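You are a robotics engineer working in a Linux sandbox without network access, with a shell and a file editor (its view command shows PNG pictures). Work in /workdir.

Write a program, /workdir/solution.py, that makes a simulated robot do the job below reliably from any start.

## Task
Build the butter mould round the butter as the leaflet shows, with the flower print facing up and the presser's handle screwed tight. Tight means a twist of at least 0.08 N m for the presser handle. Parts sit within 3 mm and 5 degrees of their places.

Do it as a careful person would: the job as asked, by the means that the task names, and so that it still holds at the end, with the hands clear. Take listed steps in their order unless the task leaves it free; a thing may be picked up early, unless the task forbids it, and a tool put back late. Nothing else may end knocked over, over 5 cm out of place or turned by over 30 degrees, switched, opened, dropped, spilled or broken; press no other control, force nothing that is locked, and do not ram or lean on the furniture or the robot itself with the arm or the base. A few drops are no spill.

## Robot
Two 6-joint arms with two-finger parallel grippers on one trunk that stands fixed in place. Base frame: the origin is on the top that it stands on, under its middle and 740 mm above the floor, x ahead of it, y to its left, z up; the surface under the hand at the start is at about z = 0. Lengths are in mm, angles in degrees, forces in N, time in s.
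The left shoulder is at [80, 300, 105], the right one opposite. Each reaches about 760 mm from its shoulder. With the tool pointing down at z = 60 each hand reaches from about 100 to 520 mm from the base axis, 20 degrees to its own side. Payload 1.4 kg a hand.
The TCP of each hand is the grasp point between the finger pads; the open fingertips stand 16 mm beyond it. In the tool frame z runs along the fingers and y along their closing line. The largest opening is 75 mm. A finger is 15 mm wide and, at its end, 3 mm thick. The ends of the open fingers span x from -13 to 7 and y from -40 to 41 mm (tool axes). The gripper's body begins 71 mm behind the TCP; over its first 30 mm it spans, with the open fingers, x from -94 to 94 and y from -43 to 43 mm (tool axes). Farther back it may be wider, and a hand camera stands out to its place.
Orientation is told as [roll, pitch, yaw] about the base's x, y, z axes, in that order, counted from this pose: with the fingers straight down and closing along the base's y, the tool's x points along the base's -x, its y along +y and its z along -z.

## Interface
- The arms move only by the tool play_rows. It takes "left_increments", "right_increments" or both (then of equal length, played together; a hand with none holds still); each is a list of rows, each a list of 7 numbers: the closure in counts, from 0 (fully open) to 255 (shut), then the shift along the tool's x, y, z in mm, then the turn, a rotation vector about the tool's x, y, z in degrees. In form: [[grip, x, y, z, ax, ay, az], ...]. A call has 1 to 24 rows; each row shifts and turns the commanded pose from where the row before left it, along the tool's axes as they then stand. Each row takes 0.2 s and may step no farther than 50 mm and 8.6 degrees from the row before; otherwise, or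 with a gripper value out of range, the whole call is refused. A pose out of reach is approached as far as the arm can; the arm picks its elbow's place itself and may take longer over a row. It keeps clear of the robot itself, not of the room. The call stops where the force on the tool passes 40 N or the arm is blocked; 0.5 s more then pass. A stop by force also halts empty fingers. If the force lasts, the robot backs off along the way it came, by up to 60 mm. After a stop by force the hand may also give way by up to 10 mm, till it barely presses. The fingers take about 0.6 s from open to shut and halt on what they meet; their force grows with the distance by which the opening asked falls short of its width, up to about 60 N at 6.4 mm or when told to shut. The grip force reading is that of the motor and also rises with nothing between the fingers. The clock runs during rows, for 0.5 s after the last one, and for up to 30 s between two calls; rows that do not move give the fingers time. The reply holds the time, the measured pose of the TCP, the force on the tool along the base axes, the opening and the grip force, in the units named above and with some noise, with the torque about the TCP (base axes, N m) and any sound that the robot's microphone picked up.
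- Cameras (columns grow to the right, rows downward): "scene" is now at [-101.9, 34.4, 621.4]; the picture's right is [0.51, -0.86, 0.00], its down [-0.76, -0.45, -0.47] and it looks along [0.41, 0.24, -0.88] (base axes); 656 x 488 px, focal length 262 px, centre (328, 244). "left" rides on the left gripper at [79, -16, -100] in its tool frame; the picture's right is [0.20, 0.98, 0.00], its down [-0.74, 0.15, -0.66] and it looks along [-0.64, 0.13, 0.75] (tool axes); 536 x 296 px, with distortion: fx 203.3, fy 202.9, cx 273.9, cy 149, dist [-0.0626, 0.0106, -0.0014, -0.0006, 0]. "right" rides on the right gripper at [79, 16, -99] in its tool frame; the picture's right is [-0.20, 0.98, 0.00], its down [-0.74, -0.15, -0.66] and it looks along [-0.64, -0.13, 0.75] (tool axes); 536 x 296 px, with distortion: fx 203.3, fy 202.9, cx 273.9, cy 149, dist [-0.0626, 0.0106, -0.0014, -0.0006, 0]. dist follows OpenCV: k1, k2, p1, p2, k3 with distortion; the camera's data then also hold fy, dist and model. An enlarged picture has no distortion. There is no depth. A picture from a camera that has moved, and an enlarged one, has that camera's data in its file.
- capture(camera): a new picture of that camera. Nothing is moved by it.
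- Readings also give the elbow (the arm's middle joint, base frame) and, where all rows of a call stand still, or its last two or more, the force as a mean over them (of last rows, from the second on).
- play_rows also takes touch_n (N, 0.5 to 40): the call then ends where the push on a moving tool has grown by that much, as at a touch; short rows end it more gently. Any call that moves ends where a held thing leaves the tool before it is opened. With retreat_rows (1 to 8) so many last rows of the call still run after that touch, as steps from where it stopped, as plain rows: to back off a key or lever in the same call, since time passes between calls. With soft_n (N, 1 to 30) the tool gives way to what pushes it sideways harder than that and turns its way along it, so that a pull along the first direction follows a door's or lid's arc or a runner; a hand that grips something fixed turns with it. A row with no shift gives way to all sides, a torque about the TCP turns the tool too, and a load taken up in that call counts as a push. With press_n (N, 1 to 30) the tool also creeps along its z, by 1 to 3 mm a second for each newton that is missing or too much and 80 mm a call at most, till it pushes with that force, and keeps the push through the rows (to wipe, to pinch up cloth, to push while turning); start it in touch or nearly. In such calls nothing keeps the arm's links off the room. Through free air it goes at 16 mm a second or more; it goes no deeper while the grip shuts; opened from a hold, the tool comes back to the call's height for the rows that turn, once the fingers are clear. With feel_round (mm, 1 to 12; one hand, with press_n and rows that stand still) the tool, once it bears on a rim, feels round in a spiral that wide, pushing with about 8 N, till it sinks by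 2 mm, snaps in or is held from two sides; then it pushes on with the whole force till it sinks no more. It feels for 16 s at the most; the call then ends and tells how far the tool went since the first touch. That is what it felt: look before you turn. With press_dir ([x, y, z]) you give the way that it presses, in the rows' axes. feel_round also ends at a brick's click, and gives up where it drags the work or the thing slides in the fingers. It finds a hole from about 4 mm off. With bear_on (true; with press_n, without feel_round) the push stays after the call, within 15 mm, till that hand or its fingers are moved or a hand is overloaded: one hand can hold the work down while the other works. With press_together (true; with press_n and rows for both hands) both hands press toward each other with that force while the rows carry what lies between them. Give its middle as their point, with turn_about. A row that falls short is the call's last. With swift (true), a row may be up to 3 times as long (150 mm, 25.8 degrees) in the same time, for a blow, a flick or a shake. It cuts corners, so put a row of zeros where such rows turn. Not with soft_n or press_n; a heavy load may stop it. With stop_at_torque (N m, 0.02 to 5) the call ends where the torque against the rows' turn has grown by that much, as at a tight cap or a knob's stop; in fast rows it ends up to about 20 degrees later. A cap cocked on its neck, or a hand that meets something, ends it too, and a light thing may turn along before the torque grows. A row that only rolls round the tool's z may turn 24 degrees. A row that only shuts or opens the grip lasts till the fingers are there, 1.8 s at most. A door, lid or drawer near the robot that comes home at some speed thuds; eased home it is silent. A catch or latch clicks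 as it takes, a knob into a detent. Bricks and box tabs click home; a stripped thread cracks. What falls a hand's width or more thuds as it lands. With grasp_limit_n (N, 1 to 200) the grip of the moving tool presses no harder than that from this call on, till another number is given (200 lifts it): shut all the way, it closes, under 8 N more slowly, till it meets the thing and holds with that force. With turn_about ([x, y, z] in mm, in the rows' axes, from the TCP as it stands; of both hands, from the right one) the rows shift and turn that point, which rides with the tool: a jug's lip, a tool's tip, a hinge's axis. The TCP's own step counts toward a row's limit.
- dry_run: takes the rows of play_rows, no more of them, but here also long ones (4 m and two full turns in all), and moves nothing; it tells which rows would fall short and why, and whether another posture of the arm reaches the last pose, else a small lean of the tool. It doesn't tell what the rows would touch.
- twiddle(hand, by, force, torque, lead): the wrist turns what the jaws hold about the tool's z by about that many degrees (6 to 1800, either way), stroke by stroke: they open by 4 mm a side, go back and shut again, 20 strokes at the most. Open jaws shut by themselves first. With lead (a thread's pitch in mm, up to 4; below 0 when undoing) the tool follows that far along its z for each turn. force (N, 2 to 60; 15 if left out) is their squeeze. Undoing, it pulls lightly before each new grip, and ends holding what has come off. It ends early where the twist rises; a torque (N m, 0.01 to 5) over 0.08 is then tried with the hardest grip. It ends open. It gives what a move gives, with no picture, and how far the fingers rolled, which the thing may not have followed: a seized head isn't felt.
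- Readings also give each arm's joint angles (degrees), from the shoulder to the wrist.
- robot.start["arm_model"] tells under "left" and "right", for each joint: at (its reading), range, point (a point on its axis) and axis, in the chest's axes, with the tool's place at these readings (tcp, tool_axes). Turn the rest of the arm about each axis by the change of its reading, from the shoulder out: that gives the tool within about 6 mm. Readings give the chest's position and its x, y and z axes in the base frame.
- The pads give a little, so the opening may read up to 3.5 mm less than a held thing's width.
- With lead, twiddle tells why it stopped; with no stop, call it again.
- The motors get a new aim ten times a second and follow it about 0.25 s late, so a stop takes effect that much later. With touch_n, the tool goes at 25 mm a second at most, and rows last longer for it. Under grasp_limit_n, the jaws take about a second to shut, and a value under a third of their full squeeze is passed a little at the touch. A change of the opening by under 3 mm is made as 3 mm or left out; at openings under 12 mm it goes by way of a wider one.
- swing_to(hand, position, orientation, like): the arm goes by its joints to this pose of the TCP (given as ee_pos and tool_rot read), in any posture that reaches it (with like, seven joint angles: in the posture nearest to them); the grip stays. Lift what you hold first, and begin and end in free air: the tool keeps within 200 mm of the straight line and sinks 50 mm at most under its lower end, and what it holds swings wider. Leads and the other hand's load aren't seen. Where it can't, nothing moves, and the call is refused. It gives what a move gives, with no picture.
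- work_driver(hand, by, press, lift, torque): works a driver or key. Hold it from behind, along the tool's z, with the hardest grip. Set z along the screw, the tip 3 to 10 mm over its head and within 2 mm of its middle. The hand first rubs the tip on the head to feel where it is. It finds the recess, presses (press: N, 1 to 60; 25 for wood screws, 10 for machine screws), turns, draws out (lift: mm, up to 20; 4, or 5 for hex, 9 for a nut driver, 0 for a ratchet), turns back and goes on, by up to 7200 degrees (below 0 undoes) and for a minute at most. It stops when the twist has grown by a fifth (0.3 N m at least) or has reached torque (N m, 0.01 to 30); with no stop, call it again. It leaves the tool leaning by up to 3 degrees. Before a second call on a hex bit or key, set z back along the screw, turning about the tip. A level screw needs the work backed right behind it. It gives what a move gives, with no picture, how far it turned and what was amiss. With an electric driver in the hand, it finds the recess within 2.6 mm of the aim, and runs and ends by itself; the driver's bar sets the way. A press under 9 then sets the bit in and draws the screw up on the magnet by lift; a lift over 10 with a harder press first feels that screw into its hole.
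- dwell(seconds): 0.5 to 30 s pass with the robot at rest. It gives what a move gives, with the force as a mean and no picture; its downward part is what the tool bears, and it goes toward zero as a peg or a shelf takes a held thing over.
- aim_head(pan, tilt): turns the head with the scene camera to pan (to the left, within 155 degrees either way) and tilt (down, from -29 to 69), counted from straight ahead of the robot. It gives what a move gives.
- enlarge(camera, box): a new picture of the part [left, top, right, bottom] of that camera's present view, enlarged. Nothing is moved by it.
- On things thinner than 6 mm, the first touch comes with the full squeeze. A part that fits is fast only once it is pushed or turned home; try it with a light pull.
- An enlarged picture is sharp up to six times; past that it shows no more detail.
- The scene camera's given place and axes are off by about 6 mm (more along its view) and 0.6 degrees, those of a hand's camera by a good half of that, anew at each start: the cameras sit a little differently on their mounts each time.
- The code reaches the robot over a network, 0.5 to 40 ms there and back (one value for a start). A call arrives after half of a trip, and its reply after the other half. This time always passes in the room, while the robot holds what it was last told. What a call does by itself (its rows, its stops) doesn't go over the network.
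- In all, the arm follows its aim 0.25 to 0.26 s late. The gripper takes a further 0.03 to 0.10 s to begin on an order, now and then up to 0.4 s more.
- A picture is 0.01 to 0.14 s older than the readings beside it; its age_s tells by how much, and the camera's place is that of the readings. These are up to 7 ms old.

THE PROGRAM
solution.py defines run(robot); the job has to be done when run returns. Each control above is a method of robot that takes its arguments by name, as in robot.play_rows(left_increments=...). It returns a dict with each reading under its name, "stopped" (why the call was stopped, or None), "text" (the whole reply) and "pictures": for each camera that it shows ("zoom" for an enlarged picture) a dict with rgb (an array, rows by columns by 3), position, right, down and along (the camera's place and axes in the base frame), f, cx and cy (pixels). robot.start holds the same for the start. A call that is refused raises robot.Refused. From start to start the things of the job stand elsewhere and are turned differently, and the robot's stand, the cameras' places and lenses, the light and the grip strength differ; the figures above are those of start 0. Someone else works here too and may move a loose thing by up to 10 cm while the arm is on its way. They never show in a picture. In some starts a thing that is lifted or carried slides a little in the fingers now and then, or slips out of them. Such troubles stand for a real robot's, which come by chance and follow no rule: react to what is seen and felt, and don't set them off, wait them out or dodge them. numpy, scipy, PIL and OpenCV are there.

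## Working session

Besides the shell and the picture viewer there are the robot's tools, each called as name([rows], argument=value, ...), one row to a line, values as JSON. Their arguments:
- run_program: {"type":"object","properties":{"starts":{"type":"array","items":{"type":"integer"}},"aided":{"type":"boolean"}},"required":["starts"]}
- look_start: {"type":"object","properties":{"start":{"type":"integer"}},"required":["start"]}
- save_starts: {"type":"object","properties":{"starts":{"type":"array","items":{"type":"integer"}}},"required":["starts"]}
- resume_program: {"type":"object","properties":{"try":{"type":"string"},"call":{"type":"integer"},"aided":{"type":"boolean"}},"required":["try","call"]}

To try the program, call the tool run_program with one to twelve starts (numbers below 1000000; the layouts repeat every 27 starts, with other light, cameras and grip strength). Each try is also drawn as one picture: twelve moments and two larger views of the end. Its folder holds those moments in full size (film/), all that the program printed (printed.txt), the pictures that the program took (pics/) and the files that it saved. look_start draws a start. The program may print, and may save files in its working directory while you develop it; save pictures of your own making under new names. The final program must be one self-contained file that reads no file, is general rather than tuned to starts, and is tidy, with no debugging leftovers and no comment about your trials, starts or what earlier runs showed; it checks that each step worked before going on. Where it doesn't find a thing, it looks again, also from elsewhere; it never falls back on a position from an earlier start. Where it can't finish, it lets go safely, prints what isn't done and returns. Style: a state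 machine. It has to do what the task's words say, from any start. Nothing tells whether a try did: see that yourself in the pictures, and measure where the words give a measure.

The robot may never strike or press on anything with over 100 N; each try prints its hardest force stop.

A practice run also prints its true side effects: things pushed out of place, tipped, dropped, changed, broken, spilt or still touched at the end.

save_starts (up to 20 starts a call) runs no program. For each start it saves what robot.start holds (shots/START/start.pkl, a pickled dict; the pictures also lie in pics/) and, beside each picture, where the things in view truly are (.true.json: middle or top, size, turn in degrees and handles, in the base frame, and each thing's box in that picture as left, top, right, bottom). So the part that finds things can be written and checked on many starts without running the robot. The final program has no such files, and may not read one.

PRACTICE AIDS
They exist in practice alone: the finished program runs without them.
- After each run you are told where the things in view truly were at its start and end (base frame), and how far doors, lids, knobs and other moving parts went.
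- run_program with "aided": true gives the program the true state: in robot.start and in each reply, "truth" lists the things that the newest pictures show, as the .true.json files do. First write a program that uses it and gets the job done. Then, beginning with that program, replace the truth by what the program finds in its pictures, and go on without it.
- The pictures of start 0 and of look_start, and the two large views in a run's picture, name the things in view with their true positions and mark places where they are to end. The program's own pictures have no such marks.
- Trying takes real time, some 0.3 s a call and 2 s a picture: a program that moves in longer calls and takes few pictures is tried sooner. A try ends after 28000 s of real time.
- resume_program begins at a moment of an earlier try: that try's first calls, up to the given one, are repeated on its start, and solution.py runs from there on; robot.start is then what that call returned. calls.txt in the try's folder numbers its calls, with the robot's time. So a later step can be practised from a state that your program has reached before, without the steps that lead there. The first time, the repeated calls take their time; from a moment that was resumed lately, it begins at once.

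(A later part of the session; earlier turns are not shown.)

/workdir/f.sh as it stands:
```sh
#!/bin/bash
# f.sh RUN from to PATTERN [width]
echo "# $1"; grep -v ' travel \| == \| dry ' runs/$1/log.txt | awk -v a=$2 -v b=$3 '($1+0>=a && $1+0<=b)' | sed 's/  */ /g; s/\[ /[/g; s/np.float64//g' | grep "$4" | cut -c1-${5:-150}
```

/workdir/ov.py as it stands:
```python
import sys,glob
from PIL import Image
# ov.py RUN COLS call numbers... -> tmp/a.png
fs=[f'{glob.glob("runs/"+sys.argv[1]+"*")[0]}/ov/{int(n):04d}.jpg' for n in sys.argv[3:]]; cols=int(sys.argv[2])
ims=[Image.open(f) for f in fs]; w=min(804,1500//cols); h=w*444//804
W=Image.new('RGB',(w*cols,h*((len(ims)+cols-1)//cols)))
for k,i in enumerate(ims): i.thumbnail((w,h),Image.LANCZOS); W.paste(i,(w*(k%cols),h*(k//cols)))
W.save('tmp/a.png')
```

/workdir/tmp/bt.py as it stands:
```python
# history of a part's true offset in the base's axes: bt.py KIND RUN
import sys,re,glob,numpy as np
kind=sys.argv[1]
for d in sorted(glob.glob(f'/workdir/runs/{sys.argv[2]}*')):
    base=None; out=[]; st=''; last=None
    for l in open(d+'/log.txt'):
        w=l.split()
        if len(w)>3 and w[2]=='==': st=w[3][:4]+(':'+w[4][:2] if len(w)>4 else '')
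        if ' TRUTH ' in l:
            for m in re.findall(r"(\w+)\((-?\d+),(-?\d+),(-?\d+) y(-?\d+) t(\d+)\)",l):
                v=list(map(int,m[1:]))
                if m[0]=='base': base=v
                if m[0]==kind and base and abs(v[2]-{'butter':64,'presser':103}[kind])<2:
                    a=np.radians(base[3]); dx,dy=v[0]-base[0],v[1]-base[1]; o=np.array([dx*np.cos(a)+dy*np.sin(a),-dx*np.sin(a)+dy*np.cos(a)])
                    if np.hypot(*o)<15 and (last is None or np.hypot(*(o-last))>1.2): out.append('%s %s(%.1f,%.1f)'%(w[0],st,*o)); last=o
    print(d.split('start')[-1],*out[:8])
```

run_program(starts=[243,252,237,244,253,254,255,256,257,258,259,260], aided=true)

```text
start 243: the program ran to its end; ended at 1195 s after 903 calls; force stops 0; side effects: none; picture: runs/059_start243/film.png
truly, at the start (base frame, mm): butter mould base middle [431.0, 371.0, 18.0], turned -9.0 degrees; flower print plate middle [83.0, 105.0, 6.0], turned -102.0 degrees; chilled butter block middle [480.0, 195.0, 24.0], turned -103.0 degrees; grooved side board middle [220.0, 466.0, 46.0], turned -122.0 degrees; end board middle [118.0, 475.0, 42.0], turned -32.0 degrees; clamping yoke middle [367.0, 770.0, 21.0], turned 70.0 degrees; grooved side board middle [181.0, 490.0, 46.0], turned -122.0 degrees; end board middle [167.0, 554.0, 42.0], turned -32.0 degrees; clamping yoke middle [242.0, 655.0, 21.0], turned -59.0 degrees; presser plate middle [168.0, -52.0, 15.0], turned 24.0 degrees; presser handle middle [343.0, -37.0, 17.0], turned -58.0 degrees; milk setting bowl middle [538.0, -160.0, 42.0], turned -94.0 degrees; butter saucer middle [311.0, 88.0, 6.0], turned -94.0 degrees; leaflet middle [682.0, 300.0, 133.0], turned -94.0 degrees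; board rack middle [181.0, 490.0, 11.0], turned -122.0 degrees
truly, at the end (base frame, mm): butter mould base middle [431.0, 371.0, 18.0], turned -9.0 degrees; grooved side board middle [425.0, 339.0, 58.0], turned 171.0 degrees; end board middle [492.0, 362.0, 62.0], turned 170.0 degrees; clamping yoke middle [513.0, 357.0, 87.0], turned 171.0 degrees; grooved side board middle [436.0, 403.0, 58.0], turned -9.0 degrees; end board middle [370.0, 380.0, 62.0], turned -10.0 degrees; clamping yoke middle [349.0, 385.0, 87.0], turned -9.0 degrees; presser plate middle [429.0, 371.0, 103.0], turned 169.0 degrees; presser handle middle [429.0, 371.0, 130.0], turned 95.0 degrees
The mould is built and its handle is tight.

start 252: the program ran to its end; ended at 1244 s after 864 calls; force stops 0; side effects: none; picture: runs/059_start252/film.png
truly, at the start (base frame, mm): butter mould base middle [420.0, -217.0, 18.0], turned -89.0 degrees; flower print plate middle [280.0, -700.0, 6.0], turned 57.0 degrees; chilled butter block middle [233.0, -198.0, 24.0], turned -69.0 degrees; grooved side board middle [200.0, 59.0, 46.0], turned -52.0 degrees; end board middle [156.0, -35.0, 42.0], turned 38.0 degrees; clamping yoke middle [418.0, 142.0, 21.0], turned -174.0 degrees; grooved side board middle [163.0, 31.0, 46.0], turned -52.0 degrees; end board middle [98.0, 40.0, 42.0], turned 38.0 degrees; clamping yoke middle [316.0, 124.0, 21.0], turned -6.0 degrees; presser plate middle [177.0, -556.0, 15.0], turned -69.0 degrees; presser handle middle [390.0, -689.0, 17.0], turned 26.0 degrees; butter saucer middle [346.0, -479.0, 6.0], turned -87.0 degrees; leaflet middle [649.0, -256.0, 133.0], turned -98.0 degrees; cream crock middle [567.0, 253.0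, 97.0], turned -87.0 degrees; board rack middle [163.0, 31.0, 11.0], turned -52.0 degrees
truly, at the end (base frame, mm): butter mould base middle [420.0, -217.0, 18.0], turned -89.0 degrees; grooved side board middle [388.0, -217.0, 58.0], turned 91.0 degrees; end board middle [419.0, -155.0, 62.0], turned -90.0 degrees; clamping yoke middle [419.0, -134.0, 87.0], turned 91.0 degrees; grooved side board middle [452.0, -217.0, 58.0], turned -89.0 degrees; end board middle [422.0, -279.0, 62.0], turned -89.0 degrees; clamping yoke middle [421.0, -300.0, 87.0], turned -89.0 degrees; presser plate middle [420.0, -216.0, 103.0], turned -91.0 degrees; presser handle middle [420.0, -216.0, 130.0], turned -17.0 degrees
The mould is built and its handle is tight.

start 237: the program ran to its end; ended at 1241 s after 937 calls; force stops 0; side effects: none; picture: runs/059_start237/film.png
truly, at the start (base frame, mm): butter mould base middle [327.0, 22.0, 18.0], turned -61.0 degrees; flower print plate middle [186.0, -211.0, 6.0], turned -170.0 degrees; chilled butter block middle [212.0, -408.0, 24.0], turned 112.0 degrees; grooved side board middle [320.0, 283.0, 46.0], turned -84.0 degrees; end board middle [234.0, 227.0, 42.0], turned 6.0 degrees; clamping yoke middle [452.0, 329.0, 21.0], turned -148.0 degrees; grooved side board middle [275.0, 278.0, 46.0], turned -84.0 degrees; end board middle [224.0, 320.0, 42.0], turned 6.0 degrees; clamping yoke middle [379.0, 476.0, 21.0], turned -24.0 degrees; presser plate middle [386.0, -448.0, 15.0], turned 84.0 degrees; presser handle middle [250.0, -271.0, 17.0], turned 102.0 degrees; butter saucer middle [371.0, -219.0, 6.0], turned -84.0 degrees; board rack middle [275.0, 278.0, 11.0], turned -84.0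 degrees; cream crock middle [548.0, 524.0, 97.0], turned -84.0 degrees; leaflet middle [660.0, 179.0, 133.0], turned -89.0 degrees; milk setting bowl middle [639.0, -422.0, 42.0], turned -84.0 degrees
truly, at the end (base frame, mm): butter mould base middle [327.0, 22.0, 18.0], turned -61.0 degrees; chilled butter block middle [327.0, 23.0, 64.0], turned 119.0 degrees; grooved side board middle [355.0, 38.0, 58.0], turned -61.0 degrees; end board middle [356.0, -31.0, 62.0], turned -61.0 degrees; clamping yoke middle [286.0, 95.0, 87.0], turned -61.0 degrees; grooved side board middle [298.0, 7.0, 58.0], turned 119.0 degrees; end board middle [296.0, 76.0, 62.0], turned -61.0 degrees; clamping yoke middle [367.0, -50.0, 87.0], turned -61.0 degrees; presser plate middle [326.0, 24.0, 103.0], turned -63.0 degrees; presser handle middle [326.0, 24.0, 130.0], turned 172.0 degrees
The mould is built and its handle is tight.

start 244: the program ran to its end; ended at 1119 s after 806 calls; force stops 0; side effects: none; picture: runs/059_start244/film.png
truly, at the start (base frame, mm): butter mould base middle [309.0, 75.0, 18.0], turned -98.0 degrees; flower print plate middle [182.0, -327.0, 6.0], turned -25.0 degrees; chilled butter block middle [238.0, -162.0, 28.0], turned -111.0 degrees; grooved side board middle [416.0, 346.0, 46.0], turned -99.0 degrees; end board middle [318.0, 314.0, 42.0], turned -9.0 degrees; clamping yoke middle [345.0, 550.0, 21.0], turned -129.0 degrees; grooved side board middle [371.0, 353.0, 46.0], turned -99.0 degrees; end board middle [333.0, 406.0, 42.0], turned -9.0 degrees; clamping yoke middle [517.0, 483.0, 21.0], turned -102.0 degrees; presser plate middle [115.0, 10.0, 15.0], turned 73.0 degrees; presser handle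 middle [396.0, -113.0, 17.0], turned 37.0 degrees; milk setting bowl middle [444.0, -456.0, 42.0], turned -105.0 degrees; butter saucer middle [238.0, -162.0, 6.0], turned -111.0 degrees; leaflet middle [586.0, -85.0, 133.0], turned -101.0 degrees; board rack middle [371.0, 353.0, 11.0], turned -99.0 degrees
truly, at the end (base frame, mm): butter mould base middle [309.0, 75.0, 18.0], turned -98.0 degrees; chilled butter block middle [310.0, 75.0, 64.0], turned -98.0 degrees; grooved side board middle [342.0, 70.0, 58.0], turned -98.0 degrees; end board middle [317.0, 136.0, 62.0], turned -98.0 degrees; clamping yoke middle [321.0, 157.0, 87.0], turned -98.0 degrees; grooved side board middle [278.0, 79.0, 58.0], turned 82.0 degrees; end board middle [301.0, 15.0, 62.0], turned -98.0 degrees; clamping yoke middle [298.0, -8.0, 87.0], turned -98.0 degrees; presser plate middle [310.0, 76.0, 103.0], turned 80.0 degrees; presser handle middle [310.0, 76.0, 130.0], turned -41.0 degrees
The mould is built and its handle is tight.

start 253: the program ran to its end; ended at 1189 s after 893 calls; force stops 0; side effects: none; picture: runs/059_start253/film.png
truly, at the start (base frame, mm): butter mould base middle [301.0, -212.0, 18.0], turned 178.0 degrees; flower print plate middle [79.0, -611.0, 6.0], turned -68.0 degrees; chilled butter block middle [243.0, -376.0, 24.0], turned -156.0 degrees; grooved side board middle [370.0, 47.0, 46.0], turned -68.0 degrees; end board middle [302.0, -31.0, 42.0], turned 22.0 degrees; clamping yoke middle [292.0, 244.0, 21.0], turned -88.0 degrees; grooved side board middle [327.0, 30.0, 46.0], turned -68.0 degrees; end board middle [267.0, 56.0, 42.0], turned 22.0 degrees; clamping yoke middle [164.0, -77.0, 21.0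], turned -134.0 degrees; presser plate middle [237.0, -694.0, 15.0], turned -92.0 degrees; presser handle middle [206.0, -542.0, 17.0], turned 12.0 degrees; leaflet middle [610.0, -365.0, 133.0], turned -91.0 degrees; butter saucer middle [335.0, -520.0, 6.0], turned -89.0 degrees; board rack middle [327.0, 30.0, 11.0], turned -68.0 degrees; cream crock middle [584.0, 203.0, 97.0], turned -89.0 degrees
truly, at the end (base frame, mm): butter mould base middle [301.0, -212.0, 18.0], turned 178.0 degrees; chilled butter block middle [301.0, -212.0, 64.0], turned 178.0 degrees; grooved side board middle [302.0, -180.0, 58.0], turned -3.0 degrees; end board middle [239.0, -209.0, 62.0], turned -3.0 degrees; clamping yoke middle [218.0, -208.0, 87.0], turned 177.0 degrees; grooved side board middle [300.0, -244.0, 58.0], turned 177.0 degrees; end board middle [363.0, -214.0, 62.0], turned -3.0 degrees; clamping yoke middle [383.0, -216.0, 87.0], turned -3.0 degrees; presser plate middle [301.0, -212.0, 103.0], turned -4.0 degrees; presser handle middle [301.0, -212.0, 130.0], turned -141.0 degrees
The mould is built and its handle is tight.

start 254: the program ran to its end; ended at 1296 s after 947 calls; force stops 0; side effects: none; picture: runs/059_start254/film.png
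truly, at the start (base frame, mm): butter mould base middle [297.0, -202.0, 18.0], turned 17.0 degrees; flower print plate middle [91.0, -433.0, 6.0], turned -4.0 degrees; chilled butter block middle [359.0, -631.0, 24.0], turned -25.0 degrees; grooved side board middle [389.0, 41.0, 46.0], turned -126.0 degrees; end board middle [287.0, 57.0, 42.0], turned -36.0 degrees; clamping yoke middle [146.0, 116.0, 21.0], turned 27.0 degrees; grooved side board middle [352.0, 68.0, 46.0], turned -126.0 degrees; end board middle [342.0, 133.0, 42.0], turned -36.0 degrees; clamping yoke middle [408.0, 260.0, 21.0], turned 163.0 degrees; presser plate middle [230.0, -718.0, 15.0], turned 106.0 degrees; presser handle middle [446.0, -436.0, 17.0], turned 177.0 degrees; leaflet middle [583.0, -301.0, 133.0], turned -89.0 degrees; butter saucer middle [347.0, -460.0, 6.0], turned -90.0 degrees; cream crock middle [604.0, 260.0, 97.0], turned -90.0 degrees; board rack middle [352.0, 68.0, 11.0], turned -126.0 degrees; milk setting bowl middle [591.0, -690.0, 42.0], turned -90.0 degrees
truly, at the end (base frame, mm): butter mould base middle [297.0, -202.0, 18.0], turned 17.0 degrees; chilled butter block middle [299.0, -200.0, 64.0], turned 17.0 degrees; grooved side board middle [287.0, -170.0, 58.0], turned 16.0 degrees; end board middle [237.0, -219.0, 62.0], turned 16.0 degrees; clamping yoke middle [375.0, -178.0, 87.0], turned 16.0 degrees; grooved side board middle [306.0, -232.0, 58.0], turned -164.0 degrees; end board middle [355.0, -184.0, 62.0], turned -164.0 degrees; clamping yoke middle [216.0, -225.0, 87.0], turned 16.0 degrees; presser plate middle [295.0, -201.0, 103.0], turned -165.0 degrees; presser handle middle [295.0, -201.0, 130.0], turned 58.0 degrees
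The mould is built and its handle is tight.

start 255: the program ran to its end; ended at 784 s after 599 calls; force stops 0; side effects: none; picture: runs/059_start255/film.png
truly, at the start (base frame, mm): butter mould base middle [394.0, 231.0, 18.0], turned -7.0 degrees; flower print plate middle [180.0, 46.0, 6.0], turned 39.0 degrees; chilled butter block middle [411.0, 69.0, 24.0], turned -1.0 degrees; grooved side board middle [359.0, 425.0, 46.0], turned -111.0 degrees; end board middle [256.0, 414.0, 42.0], turned -21.0 degrees; clamping yoke middle [105.0, 547.0, 21.0], turned -92.0 degrees; grooved side board middle [316.0, 442.0, 46.0], turned -111.0 degrees; end board middle [289.0, 502.0, 42.0], turned -21.0 degrees; clamping yoke middle [140.0, 446.0, 21.0], turned -5.0 degrees; presser plate middle [155.0, -186.0, 15.0], turned 118.0 degrees; presser handle middle [274.0, -268.0, 17.0], turned -138.0 degrees; milk setting bowl middle [582.0, -293.0, 42.0], turned -92.0 degrees; board rack middle [316.0, 442.0, 11.0], turned -111.0 degrees; butter saucer middle [345.0, -55.0, 6.0], turned -92.0 degrees; cream crock middle [624.0, 656.0, 97.0], turned -92.0 degrees
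truly, at the end (base frame, mm): butter mould base middle [393.0, 231.0, 18.0], turned -7.0 degrees; flower print plate middle [393.0, 232.0, 34.0], turned 174.0 degrees; chilled butter block middle [393.0, 236.0, 64.0], turned -6.0 degrees; grooved side board middle [398.0, 270.0, 58.0], turned -7.0 degrees; end board middle [333.0, 240.0, 62.0], turned 173.0 degrees; clamping yoke middle [105.0, 547.0, 21.0], turned -92.0 degrees; grooved side board middle [389.0, 190.0, 59.0], turned 173.0 degrees; end board middle [497.0, -32.0, 34.0], turned 152.0 degrees; clamping yoke middle [140.0, 446.0, 21.0], turned -5.0 degrees; presser plate middle [155.0, -186.0, 15.0], turned 118.0 degrees; presser handle middle [274.0, -268.0, 17.0], turned -138.0 degrees
Not done: side A, side B, end B, yoke A, yoke B, presser, handle (the end 1 is not to be found).

start 256: the program ran to its end; ended at 1158 s after 786 calls; force stops 0; side effects: none; picture: runs/059_start256/film.png
truly, at the start (base frame, mm): butter mould base middle [441.0, -189.0, 18.0], turned 176.0 degrees; flower print plate middle [163.0, -484.0, 6.0], turned -93.0 degrees; chilled butter block middle [339.0, -558.0, 24.0], turned -69.0 degrees; grooved side board middle [288.0, 6.0, 46.0], turned -88.0 degrees; end board middle [198.0, -45.0, 42.0], turned 2.0 degrees; clamping yoke middle [385.0, 126.0, 21.0], turned -122.0 degrees; grooved side board middle [242.0, 4.0, 46.0], turned -88.0 degrees; end board middle [194.0, 49.0, 42.0], turned 2.0 degrees; clamping yoke middle [436.0, -4.0, 21.0], turned -127.0 degrees; presser plate middle [462.0, -694.0, 15.0], turned -171.0 degrees; presser handle middle [289.0, -388.0, 17.0], turned -32.0 degrees; cream crock middle [517.0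, 284.0, 97.0], turned -76.0 degrees; butter saucer middle [443.0, -477.0, 6.0], turned -76.0 degrees; board rack middle [242.0, 4.0, 11.0], turned -88.0 degrees; leaflet middle [706.0, -142.0, 133.0], turned -75.0 degrees
truly, at the end (base frame, mm): butter mould base middle [441.0, -189.0, 18.0], turned 176.0 degrees; chilled butter block middle [442.0, -188.0, 64.0], turned -4.0 degrees; grooved side board middle [444.0, -157.0, 58.0], turned -5.0 degrees; end board middle [503.0, -193.0, 62.0], turned -5.0 degrees; clamping yoke middle [524.0, -196.0, 87.0], turned -5.0 degrees; grooved side board middle [439.0, -221.0, 58.0], turned 175.0 degrees; end board middle [380.0, -184.0, 62.0], turned -5.0 degrees; clamping yoke middle [359.0, -182.0, 87.0], turned -5.0 degrees; presser plate middle [443.0, -189.0, 103.0], turned 173.0 degrees; presser handle middle [443.0, -189.0, 130.0], turned 98.0 degrees
The mould is built and its handle is tight.

start 257: the program ran to its end; ended at 1161 s after 834 calls; force stops 0; side effects: none; picture: runs/059_start257/film.png
truly, at the start (base frame, mm): butter mould base middle [437.0, -196.0, 18.0], turned -98.0 degrees; flower print plate middle [155.0, -169.0, 6.0], turned 27.0 degrees; chilled butter block middle [129.0, -476.0, 24.0], turned 40.0 degrees; grooved side board middle [343.0, 79.0, 46.0], turned -86.0 degrees; end board middle [254.0, 26.0, 42.0], turned 4.0 degrees; clamping yoke middle [166.0, 204.0, 21.0], turned 170.0 degrees; grooved side board middle [297.0, 76.0, 46.0], turned -86.0 degrees; end board middle [248.0, 119.0, 42.0], turned 4.0 degrees; clamping yoke middle [261.0, 307.0, 21.0], turned -121.0 degrees; presser plate middle [200.0, -672.0, 15.0], turned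 -131.0 degrees; presser handle middle [312.0, -591.0, 17.0], turned -149.0 degrees; butter saucer middle [342.0, -439.0, 6.0], turned -90.0 degrees; cream crock middle [598.0, 280.0, 97.0], turned -90.0 degrees; board rack middle [297.0, 76.0, 11.0], turned -86.0 degrees; leaflet middle [656.0, -126.0, 133.0], turned -92.0 degrees; milk setting bowl middle [587.0, -670.0, 42.0], turned -90.0 degrees
truly, at the end (base frame, mm): butter mould base middle [437.0, -196.0, 18.0], turned -98.0 degrees; grooved side board middle [405.0, -191.0, 58.0], turned 81.0 degrees; end board middle [428.0, -257.0, 62.0], turned -99.0 degrees; clamping yoke middle [424.0, -278.0, 87.0], turned 81.0 degrees; grooved side board middle [469.0, -201.0, 58.0], turned -99.0 degrees; end board middle [446.0, -136.0, 62.0], turned -99.0 degrees; clamping yoke middle [449.0, -114.0, 87.0], turned 81.0 degrees; presser plate middle [436.0, -197.0, 103.0], turned 80.0 degrees; presser handle middle [436.0, -197.0, 130.0], turned 64.0 degrees
The mould is built and its handle is tight.

start 258: the program ran to its end; ended at 1016 s after 785 calls; force stops 0; side effects: none; picture: runs/059_start258/film.png
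truly, at the start (base frame, mm): butter mould base middle [263.0, -75.0, 18.0], turned -23.0 degrees; flower print plate middle [464.0, -65.0, 6.0], turned -87.0 degrees; chilled butter block middle [264.0, -321.0, 24.0], turned 86.0 degrees; grooved side board middle [337.0, 241.0, 46.0], turned -92.0 degrees; end board middle [243.0, 197.0, 42.0], turned -2.0 degrees; clamping yoke middle [99.0, 97.0, 21.0], turned -167.0 degrees; grooved side board middle [291.0, 243.0, 46.0], turned -92.0 degrees; end board middle [246.0, 291.0, 42.0], turned -2.0 degrees; clamping yoke middle [163.0, 221.0, 21.0], turned 27.0 degrees; presser plate middle [338.0, -465.0, 15.0], turned -76.0 degrees; presser handle middle [461.0, -455.0, 17.0], turned -45.0 degrees; butter saucer middle [413.0, -287.0, 6.0], turned -79.0 degrees; board rack middle [291.0, 243.0, 11.0], turned -92.0 degrees; cream crock middle [528.0, 468.0, 97.0], turned -79.0 degrees; leaflet middle [615.0, 101.0, 133.0], turned -87.0 degrees; milk setting bowl middle [697.0, -467.0, 42.0], turned -79.0 degrees
truly, at the end (base frame, mm): butter mould base middle [263.0, -75.0, 18.0], turned -23.0 degrees; chilled butter block middle [262.0, -73.0, 64.0], turned 158.0 degrees; grooved side board middle [276.0, -45.0, 58.0], turned -23.0 degrees; end board middle [206.0, -51.0, 62.0], turned -24.0 degrees; clamping yoke middle [187.0, -42.0, 87.0], turned 157.0 degrees; grooved side board middle [250.0, -104.0, 58.0], turned 157.0 degrees; end board middle [320.0, -98.0, 62.0], turned -24.0 degrees; clamping yoke middle [340.0, -107.0, 87.0], turned -23.0 degrees; presser plate middle [262.0, -74.0, 103.0], turned -25.0 degrees; presser handle middle [262.0, -74.0, 130.0], turned 99.0 degrees
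The mould is built and its handle is tight.

start 259: the program ran to its end; ended at 1020 s after 772 calls; force stops 0; side effects: none; picture: runs/059_start259/film.png
truly, at the start (base frame, mm): butter mould base middle [295.0, 129.0, 18.0], turned 154.0 degrees; flower print plate middle [199.0, -36.0, 6.0], turned -69.0 degrees; chilled butter block middle [405.0, -117.0, 28.0], turned 66.0 degrees; grooved side board middle [468.0, 354.0, 46.0], turned -104.0 degrees; end board middle [368.0, 330.0, 42.0], turned -14.0 degrees; clamping yoke middle [173.0, 460.0, 21.0], turned 141.0 degrees; grooved side board middle [424.0, 365.0, 46.0], turned -104.0 degrees; end board middle [390.0, 421.0, 42.0], turned -14.0 degrees; clamping yoke middle [418.0, 595.0, 21.0], turned -99.0 degrees; presser plate middle [225.0, -253.0, 15.0], turned 173.0 degrees; presser handle middle [341.0, -241.0, 17.0], turned -11.0 degrees; milk setting bowl middle [507.0, -406.0, 42.0], turned -103.0 degrees; butter saucer middle [412.0, -108.0, 6.0], turned -129.0 degrees; board rack middle [424.0, 365.0, 11.0], turned -104.0 degrees; leaflet middle [657.0, -20.0, 133.0], turned -102.0 degrees
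truly, at the end (base frame, mm): butter mould base middle [295.0, 129.0, 18.0], turned 154.0 degrees; flower print plate middle [296.0, 129.0, 34.0], turned -26.0 degrees; chilled butter block middle [294.0, 129.0, 64.0], turned 153.0 degrees; grooved side board middle [310.0, 158.0, 58.0], turned -27.0 degrees; end board middle [351.0, 102.0, 62.0], turned 153.0 degrees; clamping yoke middle [370.0, 92.0, 87.0], turned 153.0 degrees; grooved side board middle [281.0, 100.0, 58.0], turned 153.0 degrees; end board middle [240.0, 156.0, 62.0], turned 154.0 degrees; clamping yoke middle [222.0, 166.0, 87.0], turned 153.0 degrees; presser plate middle [296.0, 129.0, 103.0], turned -28.0 degrees; presser handle middle [296.0, 129.0, 130.0], turned 106.0 degrees
The mould is built and its handle is tight.

start 260: the program ran to its end; ended at 1086 s after 759 calls; force stops 0; side effects: none; picture: runs/059_start260/film.png
truly, at the start (base frame, mm): butter mould base middle [442.0, 178.0, 18.0], turned 64.0 degrees; flower print plate middle [205.0, 63.0, 6.0], turned -67.0 degrees; chilled butter block middle [265.0, 182.0, 24.0], turned -112.0 degrees; grooved side board middle [553.0, 455.0, 46.0], turned -101.0 degrees; end board middle [454.0, 427.0, 42.0], turned -11.0 degrees; clamping yoke middle [321.0, 567.0, 21.0], turned 27.0 degrees; grooved side board middle [508.0, 464.0, 46.0], turned -101.0 degrees; end board middle [472.0, 519.0, 42.0], turned -11.0 degrees; clamping yoke middle [221.0, 404.0, 21.0], turned 173.0 degrees; presser plate middle [130.0, -106.0, 15.0], turned 139.0 degrees; presser handle middle [357.0, -189.0, 17.0], turned -71.0 degrees; milk setting bowl middle [531.0, -328.0, 42.0], turned -104.0 degrees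; butter saucer middle [348.0, -46.0, 6.0], turned -104.0 degrees; board rack middle [508.0, 464.0, 11.0], turned -101.0 degrees
truly, at the end (base frame, mm): butter mould base middle [442.0, 178.0, 18.0], turned 64.0 degrees; grooved side board middle [412.0, 192.0, 58.0], turned 64.0 degrees; end board middle [414.0, 122.0, 62.0], turned -116.0 degrees; clamping yoke middle [405.0, 103.0, 87.0], turned -116.0 degrees; grooved side board middle [470.0, 164.0, 58.0], turned -116.0 degrees; end board middle [468.0, 233.0, 62.0], turned -116.0 degrees; clamping yoke middle [477.0, 252.0, 87.0], turned 64.0 degrees; presser plate middle [441.0, 177.0, 103.0], turned 62.0 degrees; presser handle middle [441.0, 177.0, 130.0], turned -88.0 degrees
The mould is built and its handle is tight.
```

```bash
cd /workdir; grep -H "SETBACK\|Error" runs/059_*/log.txt | cut -c6-140; python3 tmp/bt.py butter 059 | cut -c1-250;  python3 tmp/bt.py presser 059 | cut -c1-250; ./f.sh 059_start255 280 600 "SETBACK\|LEG\|pushed\|CHECK\| MISHAP\|further\|RUMM\|adopt\|gone\|== stra" 170 | head -70
```

```text
059_start237/log.txt: 107   126 SETBACK the butter does not sit right
059_start237/log.txt: 167   189 SETBACK the butter does not sit right
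059_start243/log.txt:  34    50 SETBACK the plate is not under the hand
059_start244/log.txt: 264   310 SETBACK the left arm stopped: stopped in row 4 (left hand): the held thing left the tool; the commanded
059_start252/log.txt:  39    59 SETBACK the right arm stopped: stopped in row 6 (right hand): the held thing left the tool; the command
059_start252/log.txt: 146   179 SETBACK the butter does not sit right
059_start253/log.txt: 116   130 SETBACK the butter does not sit right
059_start254/log.txt: 145   174 SETBACK the butter does not sit right
059_start255/log.txt: 109   127 SETBACK the butter does not sit right
059_start255/log.txt: 174   194 SETBACK the butter does not sit right
059_start255/log.txt: 500   624 SETBACK the base has been moved
059_start255/log.txt: 537   689 SETBACK the base has been moved
059_start255/log.txt: 547   696 SETBACK the base has been moved
059_start255/log.txt: 555   712 SETBACK the base has been moved
059_start255/log.txt: 576   735 SETBACK the end 1 is not where it was put
059_start255/log.txt: 597   770 SETBACK the end 1 is not to be found
059_start258/log.txt: 114   131 SETBACK the butter does not sit right
237 95 rele:bu(-2.7,-0.8) 145 line:bu(0.0,0.0) 147 line:bu(-1.0,-1.7) 155 rele:bu(2.6,-1.5) 193 gras:bu(2.2,-0.1) 212 rele:bu(-0.4,1.4)
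243 182 rele:bu(-0.8,-1.1)
244 129 carr:bu(1.1,-0.9) 143 rele:bu(-1.0,-0.1)
252 130 line:bu(1.0,-0.0)
253 95 line:bu(0.0,0.0) 104 rele:bu(1.0,-1.0) 160 rele:bu(-0.0,1.0)
254 133 rele:bu(-2.2,-0.4) 203 rele:bu(-1.0,0.3) 392 rele:en(2.2,0.4)
255 97 rele:bu(-2.0,-0.2) 198 gras:bu(-1.7,-2.2) 211 line:bu(-0.9,-1.1) 212 line:bu(-3.0,-0.4) 222 rele:bu(-0.9,-1.1) 479 line:en(-1.1,0.9) 485 line:en(-0.4,3.0) 501 reco:en(-1.5,3.8)
256 97 rele:bu(0.1,-1.0)
257 106 line:bu(1.1,-0.9) 115 line:bu(0.3,-2.0)
258 102 rele:bu(-1.7,1.5)
259 97 line:bu(1.8,0.9) 109 rele:bu(0.5,1.3)
260 106 rele:bu(0.5,1.3)
237 640 rele:pr(-1.7,1.0) 717 scre:ha(-1.4,-0.4) 746 scre:ha(-1.0,-1.7) 748 scre:ha(-1.4,-0.4) 750 scre:ha(-1.0,-1.7) 766 scre:ha(-1.4,-0.4) 771 scre:ha(-1.0,-1.7) 776 scre:ha(-2.3,-2.1)
243 617 rele:pr(-0.2,1.0) 699 scre:ha(-1.0,-0.2) 704 scre:ha(1.0,0.2) 707 scre:ha(1.8,1.3) 720 regr:ha(-0.2,1.0) 748 scre:ha(-1.0,-0.2) 750 scre:ha(-2.1,0.7) 757 scre:ha(-1.8,-1.3)
244 531 rele:pr(-0.0,-0.0) 630 regr:ha(-1.1,0.9) 632 scre:ha(-2.0,-0.3) 633 scre:ha(-3.1,0.6) 638 scre:ha(-2.3,1.7) 643 scre:ha(-1.1,0.9) 646 scre:ha(-2.0,-0.3) 648 scre:ha(-2.8,-1.4)
252 548 rele:pr(0.0,0.0) 660 push:ha(1.0,1.0) 663 scre:ha(2.0,-0.0) 675 scre:ha(0.0,0.0) 691 scre:ha(-1.0,-1.0) 692 scre:ha(-2.0,-2.0) 694 scre:ha(-1.0,-1.0) 696 scre:ha(-2.0,-2.0)
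253 587 rele:pr(1.0,1.0) 697 scre:ha(2.0,0.1) 702 scre:ha(1.0,-1.0) 711 scre:ha(0.0,0.0) 720 regr:ha(1.0,-1.0) 729 scre:ha(-1.0,-1.0) 738 scre:ha(0.0,0.0) 751 scre:ha(1.0,-1.0)
254 668 push:pr(-1.0,0.3) 775 scre:ha(-1.6,1.5) 776 scre:ha(-2.3,2.8) 777 scre:ha(-1.6,1.5) 780 scre:ha(-0.4,2.2) 785 scre:ha(0.3,1.0) 801 scre:ha(-1.6,1.5) 814 scre:ha(-2.2,-0.4)
255
256 494 push:pr(-0.1,1.0) 580 scre:ha(-1.0,-0.1) 594 regr:ha(-3.1,0.8) 595 scre:ha(-2.0,-0.1) 608 scre:ha(-0.9,-1.1) 622 scre:ha(0.0,0.0) 632 scre:ha(-1.1,0.9) 644 regr:ha(0.0,0.0)
257 561 rele:pr(1.1,-0.9) 639 scre:ha(-0.0,-0.0) 653 regr:ha(-0.9,-1.1) 660 scre:ha(-0.0,-0.0) 668 scre:ha(0.9,1.1) 684 scre:ha(2.0,0.3) 685 scre:ha(1.1,-0.9) 709 scre:ha(-0.0,-0.0)
258 517 rele:pr(0.9,0.4) 600 scre:ha(-0.9,-0.4) 647 scre:ha(-1.7,1.5) 653 scre:ha(-0.4,0.9) 664 scre:ha(-1.7,1.5) 674 scre:ha(-0.4,0.9) 678 scre:ha(1.8,0.8) 680 scre:ha(0.0,0.0)
259 483 push:pr(-0.9,-0.4) 601 scre:ha(0.4,-0.9) 627 scre:ha(-1.8,-0.9) 635 scre:ha(-0.5,-1.3) 639 scre:ha(0.0,0.0) 654 scre:ha(-1.4,-1.8) 658 scre:ha(-2.7,-1.3) 661 scre:ha(-1.4,-1.8)
260 478 push:pr(-0.4,0.9) 567 scre:ha(-0.9,-0.4) 572 scre:ha(-0.4,0.9) 591 scre:ha(-1.8,-0.9) 606 regr:ha(-2.3,-2.2) 607 scre:ha(-2.7,0.9) 619 scre:ha(-0.9,1.8) 622 scre:ha(0.5,1.3)
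# 059_start255
 311 340 CHECK side 1 True [0.79 0.67 0.02 -0.01 -0. 0.39]
 311 340 LEG side 1 left side B lean 10.00 [-76.74 0. 72.89] 0.37 [400.83 254.04 19.94] 12
 339 390 pushed 0 [0.03 0.12 2.85 0.2 0.13 -0.18] [-1.1, 0.8, 1.9]
 354 407 CHECK side 1 True [0.34 -0.07 0.03 -0.07 -0.01 0.21]
 354 407 LEG end 2 left end A lean 5.00 [-0.87 0. 78.01] 3.64 [336.37 229.77 27.96] 11.40
 387 452 pushed 0 [0.64 0.58 60. -3.7 -0.13 -0.15] [-2.3, 0.7, -2.3]
 403 470 CHECK end 2 True [0.45 -0.48 -0.09 0.12 0.01 0.01]
 403 470 LEG end 1 left None lean 15.00 [-2.59 0. 78.64] 5.79 [210. -45. 0.] 11.40
 436 509 CHECK end 1 True [-0.56 -0.06 0.01 -0.02 0. 0.15]
 436 509 LEG end 1 right end B lean 65.00 [-9.06 0. 74.15] 2.87 [457.55 214.47 27.83] 11.40
 447 533 LEG end 1 right end B lean 65.00 [-9.06 0. 74.15] 2.47 [457.55 214.47 27.83] 11.40
 453 540 MISHAP end 1 [0.45 0.58 0.58] [-2.2 1.1 -1.39 -0.1 -0.22 -2.65]
 496 621 pushed 0 [0.14 18.48 50.66 1.28 2.1 1.34] [-2.3, -1.6, -0.4]
 500 624 SETBACK the base has been moved
 501 630 LEG end 1 right end B lean 64.81 [-10.46 -0.1 73.64] 3.66 [457.17 212.77 27.84] 11.40
 533 686 pushed 0 [3. -2.28 65.41 -0.58 -0.65 -0.19] [3.4, 3.9, 1.0]
 537 689 SETBACK the base has been moved
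 538 694 LEG end 1 right end B lean 65.33 [-10.12 -0.15 73.92] 4.54 [455.58 199.25 27.86] 11.40
 547 696 SETBACK the base has been moved
 548 707 LEG end 1 right end B lean 65.33 [-10.12 -0.15 73.92] 7.89 [457.56 214.99 27.88] 11.40
 555 712 SETBACK the base has been moved
 556 715 LEG end 1 right None lean 65.33 [-10.12 -0.15 73.92] 10.29 [480. -45. 0.] 11.40
 576 735 CHECK end 1 False [6.35 -2.87 -0. -0. -0. -3.04]
 576 735 SETBACK the end 1 is not where it was put
 587 747 MISHAP side 1 [0.16 0.71 0.71] [0.93 0.11 0.03 -10.38 -0.01 -0.14]
 588 747 MISHAP side 2 [0.2 0.69 0.69] [-2.06 -0.39 0.02 -14.52 0.07 0.24]
 589 747 RUMMAGE end 1 0 [497.65 -42.54 33.71]
 595 770 RUMMAGE end 1 1 [504.63 -43.24 35.31]
 597 770 adopt end 1 0.24 [-19. -19. -19. -19. -28. -28. -28. -28. -28. -28. -28. -28.]
 597 770 SETBACK the end 1 is not to be found
```

```bash
cd /workdir && ./f.sh 059_start255 436 536 " watch \[\|  fk \|pushed\|travel\|STOPPED\|grasp \[\|true_up \[" 170 | head -70; python3 ov.py 059_start255 3 463 475 481 487 497 596
```

```text
# 059_start255
 441 530 true_up ['end 1'] 0.72 25 1.09 [15.74 -1.96 5.74 -1.4 -2.63 -2.02]
 443 531 true_up ['end 1'] 0.64 26 1.23 [14.91 -3.74 7. -1.5 -2.53 -2.62]
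 445 532 true_up ['end 1'] 0.70 26 1.38 [17.16 -0.72 6.9 -1.32 -2.93 -2.29]
 447 533 true_up ['end 1'] 0.67 26 1.34 [16.11 -1.25 6.54 -1.27 -2.84 -2.43]
 457 546 grasp [-0.98 -0.03 0.81 0.09 0.07 -0.38] 10.40 54.90
 465 554 watch [-1.66 -4.09 85.39 -0.24 0.03 0.03] in hand [-1.12 0.08 0.96 -0.06 -0.18 0.18]
 471 565 watch [0.1 -4.15 79.3 -0.93 -0.33 -0.15] in hand [-1.08 0.1 1.04 -0.08 -0.2 0.11]
 477 575 watch [1.45 -3.45 78.34 -1.16 -1.01 0.02] in hand [-1.08 0.1 1.04 -0.08 -0.2 0.11]
 483 585 watch [1.67 -3.79 78.24 -1.34 -0.84 0.25] in hand [-1.08 0.1 1.04 -0.08 -0.2 0.11]
 489 595 watch [-3.73 -3.11 73.62 -1.05 -0.51 0.23] in hand [-1.08 0.1 1.04 -0.08 -0.19 0.11]
 495 606 watch [8.26 15.49 35.8 1.72 -1. 2.27] in hand [-1.06 0.1 1.05 -0.1 -0.19 0.09]
 496 621 pushed 0 [0.14 18.48 50.66 1.28 2.1 1.34] [-2.3, -1.6, -0.4]
 514 643 watch [16.32 0.89 89.26 -0.67 -0.11 -0.81] in hand [-0.06 0.04 0.1 0.02 -0.03 -0.02]
 520 654 watch [4.6 -1.28 78.3 -0.9 -0.76 0.45] in hand [-0.06 0.04 0.1 0.02 -0.03 -0.02]
 526 665 watch [5.12 -1.76 75.07 -0.83 -0.74 0.18] in hand [-0.06 0.04 0.1 0.02 -0.03 -0.02]
 532 677 watch [0.48 -0.51 73.33 -0.46 -0.06 0.55] in hand [0.4 0.05 -0.19 0.01 0.53 0.05]
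 533 686 pushed 0 [3. -2.28 65.41 -0.58 -0.65 -0.19] [3.4, 3.9, 1.0]Traceback (most recent call last):
  File "/workdir/ov.py", line 5, in <module>
    ims=[Image.open(f) for f in fs]; w=min(804,1500//cols); h=w*444//804
         ~~~~~~~~~~^^^
    fp = builtins.open(filename, "rb")
FileNotFoundError: [Errno 2] No such file or directory: 'runs/059_start255/ov/0497.jpg'
```

```bash
cd /workdir && ls runs/059_start255/ov | tr '\n' ' ' | sed 's/.jpg//g' | cut -c1100-2000
```

```text
 0558 0560 0561 0562 0570 0571 0572 0574 0575 0576 0597 
```

```bash
cd /workdir && awk '$1>=457 && $1<=497' runs/059_start255/log.txt | grep "  fk\|travel\|TRUTH" | cut -c1-150 | head -60; python3 ov.py 059_start255 3 463 465 481 483 493 597
```

```text
 457   546  TRUTH end(209,-39,34 y-150 t2)
 458   548  TRUTH end(212,-37,55 y-151 t3)
 458   548 travel right [ 37.36  34.65  61.41  30.38  42.79 -20.01] 2
 459   552  TRUTH end(460,144,145 y176 t6)
 462   554  TRUTH end(471,216,127 y176 t6)
 462   554   fk  [-1.48 -2.19 84.9  -0.26  0.04  0.19] [ 0.06 -0.95  1.56 -0.77  0.13  0.95]
 466   562  TRUTH butter(393,231,64 y-6 t0) side(398,263,58 y-7 t0) end(333,239,62 y173 t0) side(390,201,58 y174 t2) end(471,220,121 y175 t5)
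 466   562   fk  [ 1.95 -4.47 79.93 -0.77 -0.97 -0.31] [ 0.23 -1.35  1.72  0.15  0.24  0.8 ]
 467   563  TRUTH base(394,232,18 y-7 t0) side(398,263,58 y-7 t1) end(333,239,62 y173 t1) end(471,220,121 y175 t6)
 467   563   fk  [ 1.91 -4.   79.93 -0.98 -0.93 -0.17] [ 0.29 -0.41  0.82  1.2   1.    0.07]
 468   565  TRUTH side(397,263,58 y-7 t0) end(333,239,62 y173 t0) side(389,200,58 y174 t1) end(471,219,121 y175 t6)
 468   565   fk  [ 0.07 -3.63 79.45 -0.77 -0.45 -0.3 ] [ 0.37 -0.27  1.05  1.18  1.29  1.05]
 472   572  TRUTH side(398,264,58 y-7 t1) end(333,240,62 y173 t1) side(390,201,58 y174 t2) end(471,221,121 y175 t6)
 472   572   fk  [ 3.15 -3.86 79.97 -1.13 -1.24 -0.04] [ 0.37 -0.97  2.08  0.79  1.18  1.07]
 473   574  TRUTH end(471,222,121 y175 t5)
 473   574   fk  [ 3.08 -3.17 78.47 -1.13 -1.24 -0.04] [0.35 0.31 1.32 2.77 1.23 1.09]
 474   575  TRUTH side(397,263,58 y-7 t0) end(333,239,62 y173 t0) end(471,221,121 y175 t6)
 474   575   fk  [ 2.55 -3.22 78.54 -1.11 -1.15 -0.14] [0.36 0.74 0.31 3.54 1.36 1.11]
 478   582  TRUTH butter(393,232,64 y-6 t0) side(398,264,58 y-7 t1) end(333,240,62 y173 t1) side(390,201,58 y174 t3) end(471,222,121 y175 t5)
 478   582   fk  [ 2.56 -3.28 78.37 -0.93 -1.07  0.11] [0.46 0.54 0.98 3.49 1.1  1.25]
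 479   584  TRUTH plate(394,232,34 y174 t0) butter(393,233,64 y-6 t0) side(398,264,58 y-7 t2) end(333,241,63 y173 t2) side(390,202,58 y174 t3) end(471
 479   584   fk  [ 3.22 -3.11 77.85 -0.81 -1.22 -0.22] [0.45 0.93 1.18 4.38 0.34 0.89]
 480   585  TRUTH side(398,264,58 y-7 t1) end(333,240,63 y173 t1) side(390,201,58 y174 t3) end(471,222,121 y175 t6)
 480   585   fk  [ 2.94 -3.45 78.32 -1.27 -1.01  0.08] [0.41 0.94 0.93 3.76 0.42 0.52]
 484   592  TRUTH butter(393,234,64 y-6 t0) side(398,265,58 y-7 t2) end(333,241,63 y173 t2) side(390,202,58 y174 t4) end(471,224,121 y175 t5)
 484   592   fk  [ 3.09 -3.13 77.52 -0.85 -1.01 -0.11] [0.44 0.92 1.75 3.85 0.41 1.07]
 485   593  TRUTH butter(394,235,64 y-6 t0) side(398,265,58 y-7 t3) end(333,242,63 y173 t3) side(390,203,58 y174 t5) end(471,225,121 y175 t5)
 485   593   fk  [ 3.82 -2.91 77.75 -0.94 -1.18  0.2 ] [0.47 0.9  2.01 4.   1.02 1.21]
 486   595  TRUTH butter(394,236,64 y-6 t0) side(398,267,58 y-7 t5) end(333,242,64 y173 t4)
 486   595   fk  [ 4.79 -3.17 78.26 -0.96 -1.4   0.  ] [0.44 1.05 1.87 4.59 0.26 0.99]
 490   603  TRUTH end(333,243,64 y173 t5) side(390,203,58 y174 t6) end(472,227,121 y174 t5)
 490   603   fk  [-1.54 -3.04 73.83 -0.4  -0.08 -0.34] [0.65 1.12 1.25 2.88 0.55 1.3 ]
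 491   604  TRUTH side(398,270,58 y-7 t12) end(333,240,62 y173 t0) side(389,199,58 y173 t1) end(466,229,101 y175 t6)
 491   604   fk  [-0.19  3.01 55.75  1.1   1.31 -0.02] [ 0.32 -0.12  1.63  0.56  1.37  1.02]
 492   606  TRUTH side(398,270,58 y-7 t11) side(389,199,58 y173 t2) end(457,229,93 y176 t6)
 492   606   fk  [-3.48  9.47 49.82  2.3   2.35  0.45] [-0.39 -1.82  0.35 -0.64  1.03  0.16]
 496   621  TRUTH side(389,193,58 y173 t12) end(453,218,105 y175 t9)
 497   624  TRUTH side(390,193,58 y173 t11) end(454,226,65 y175 t6)
```

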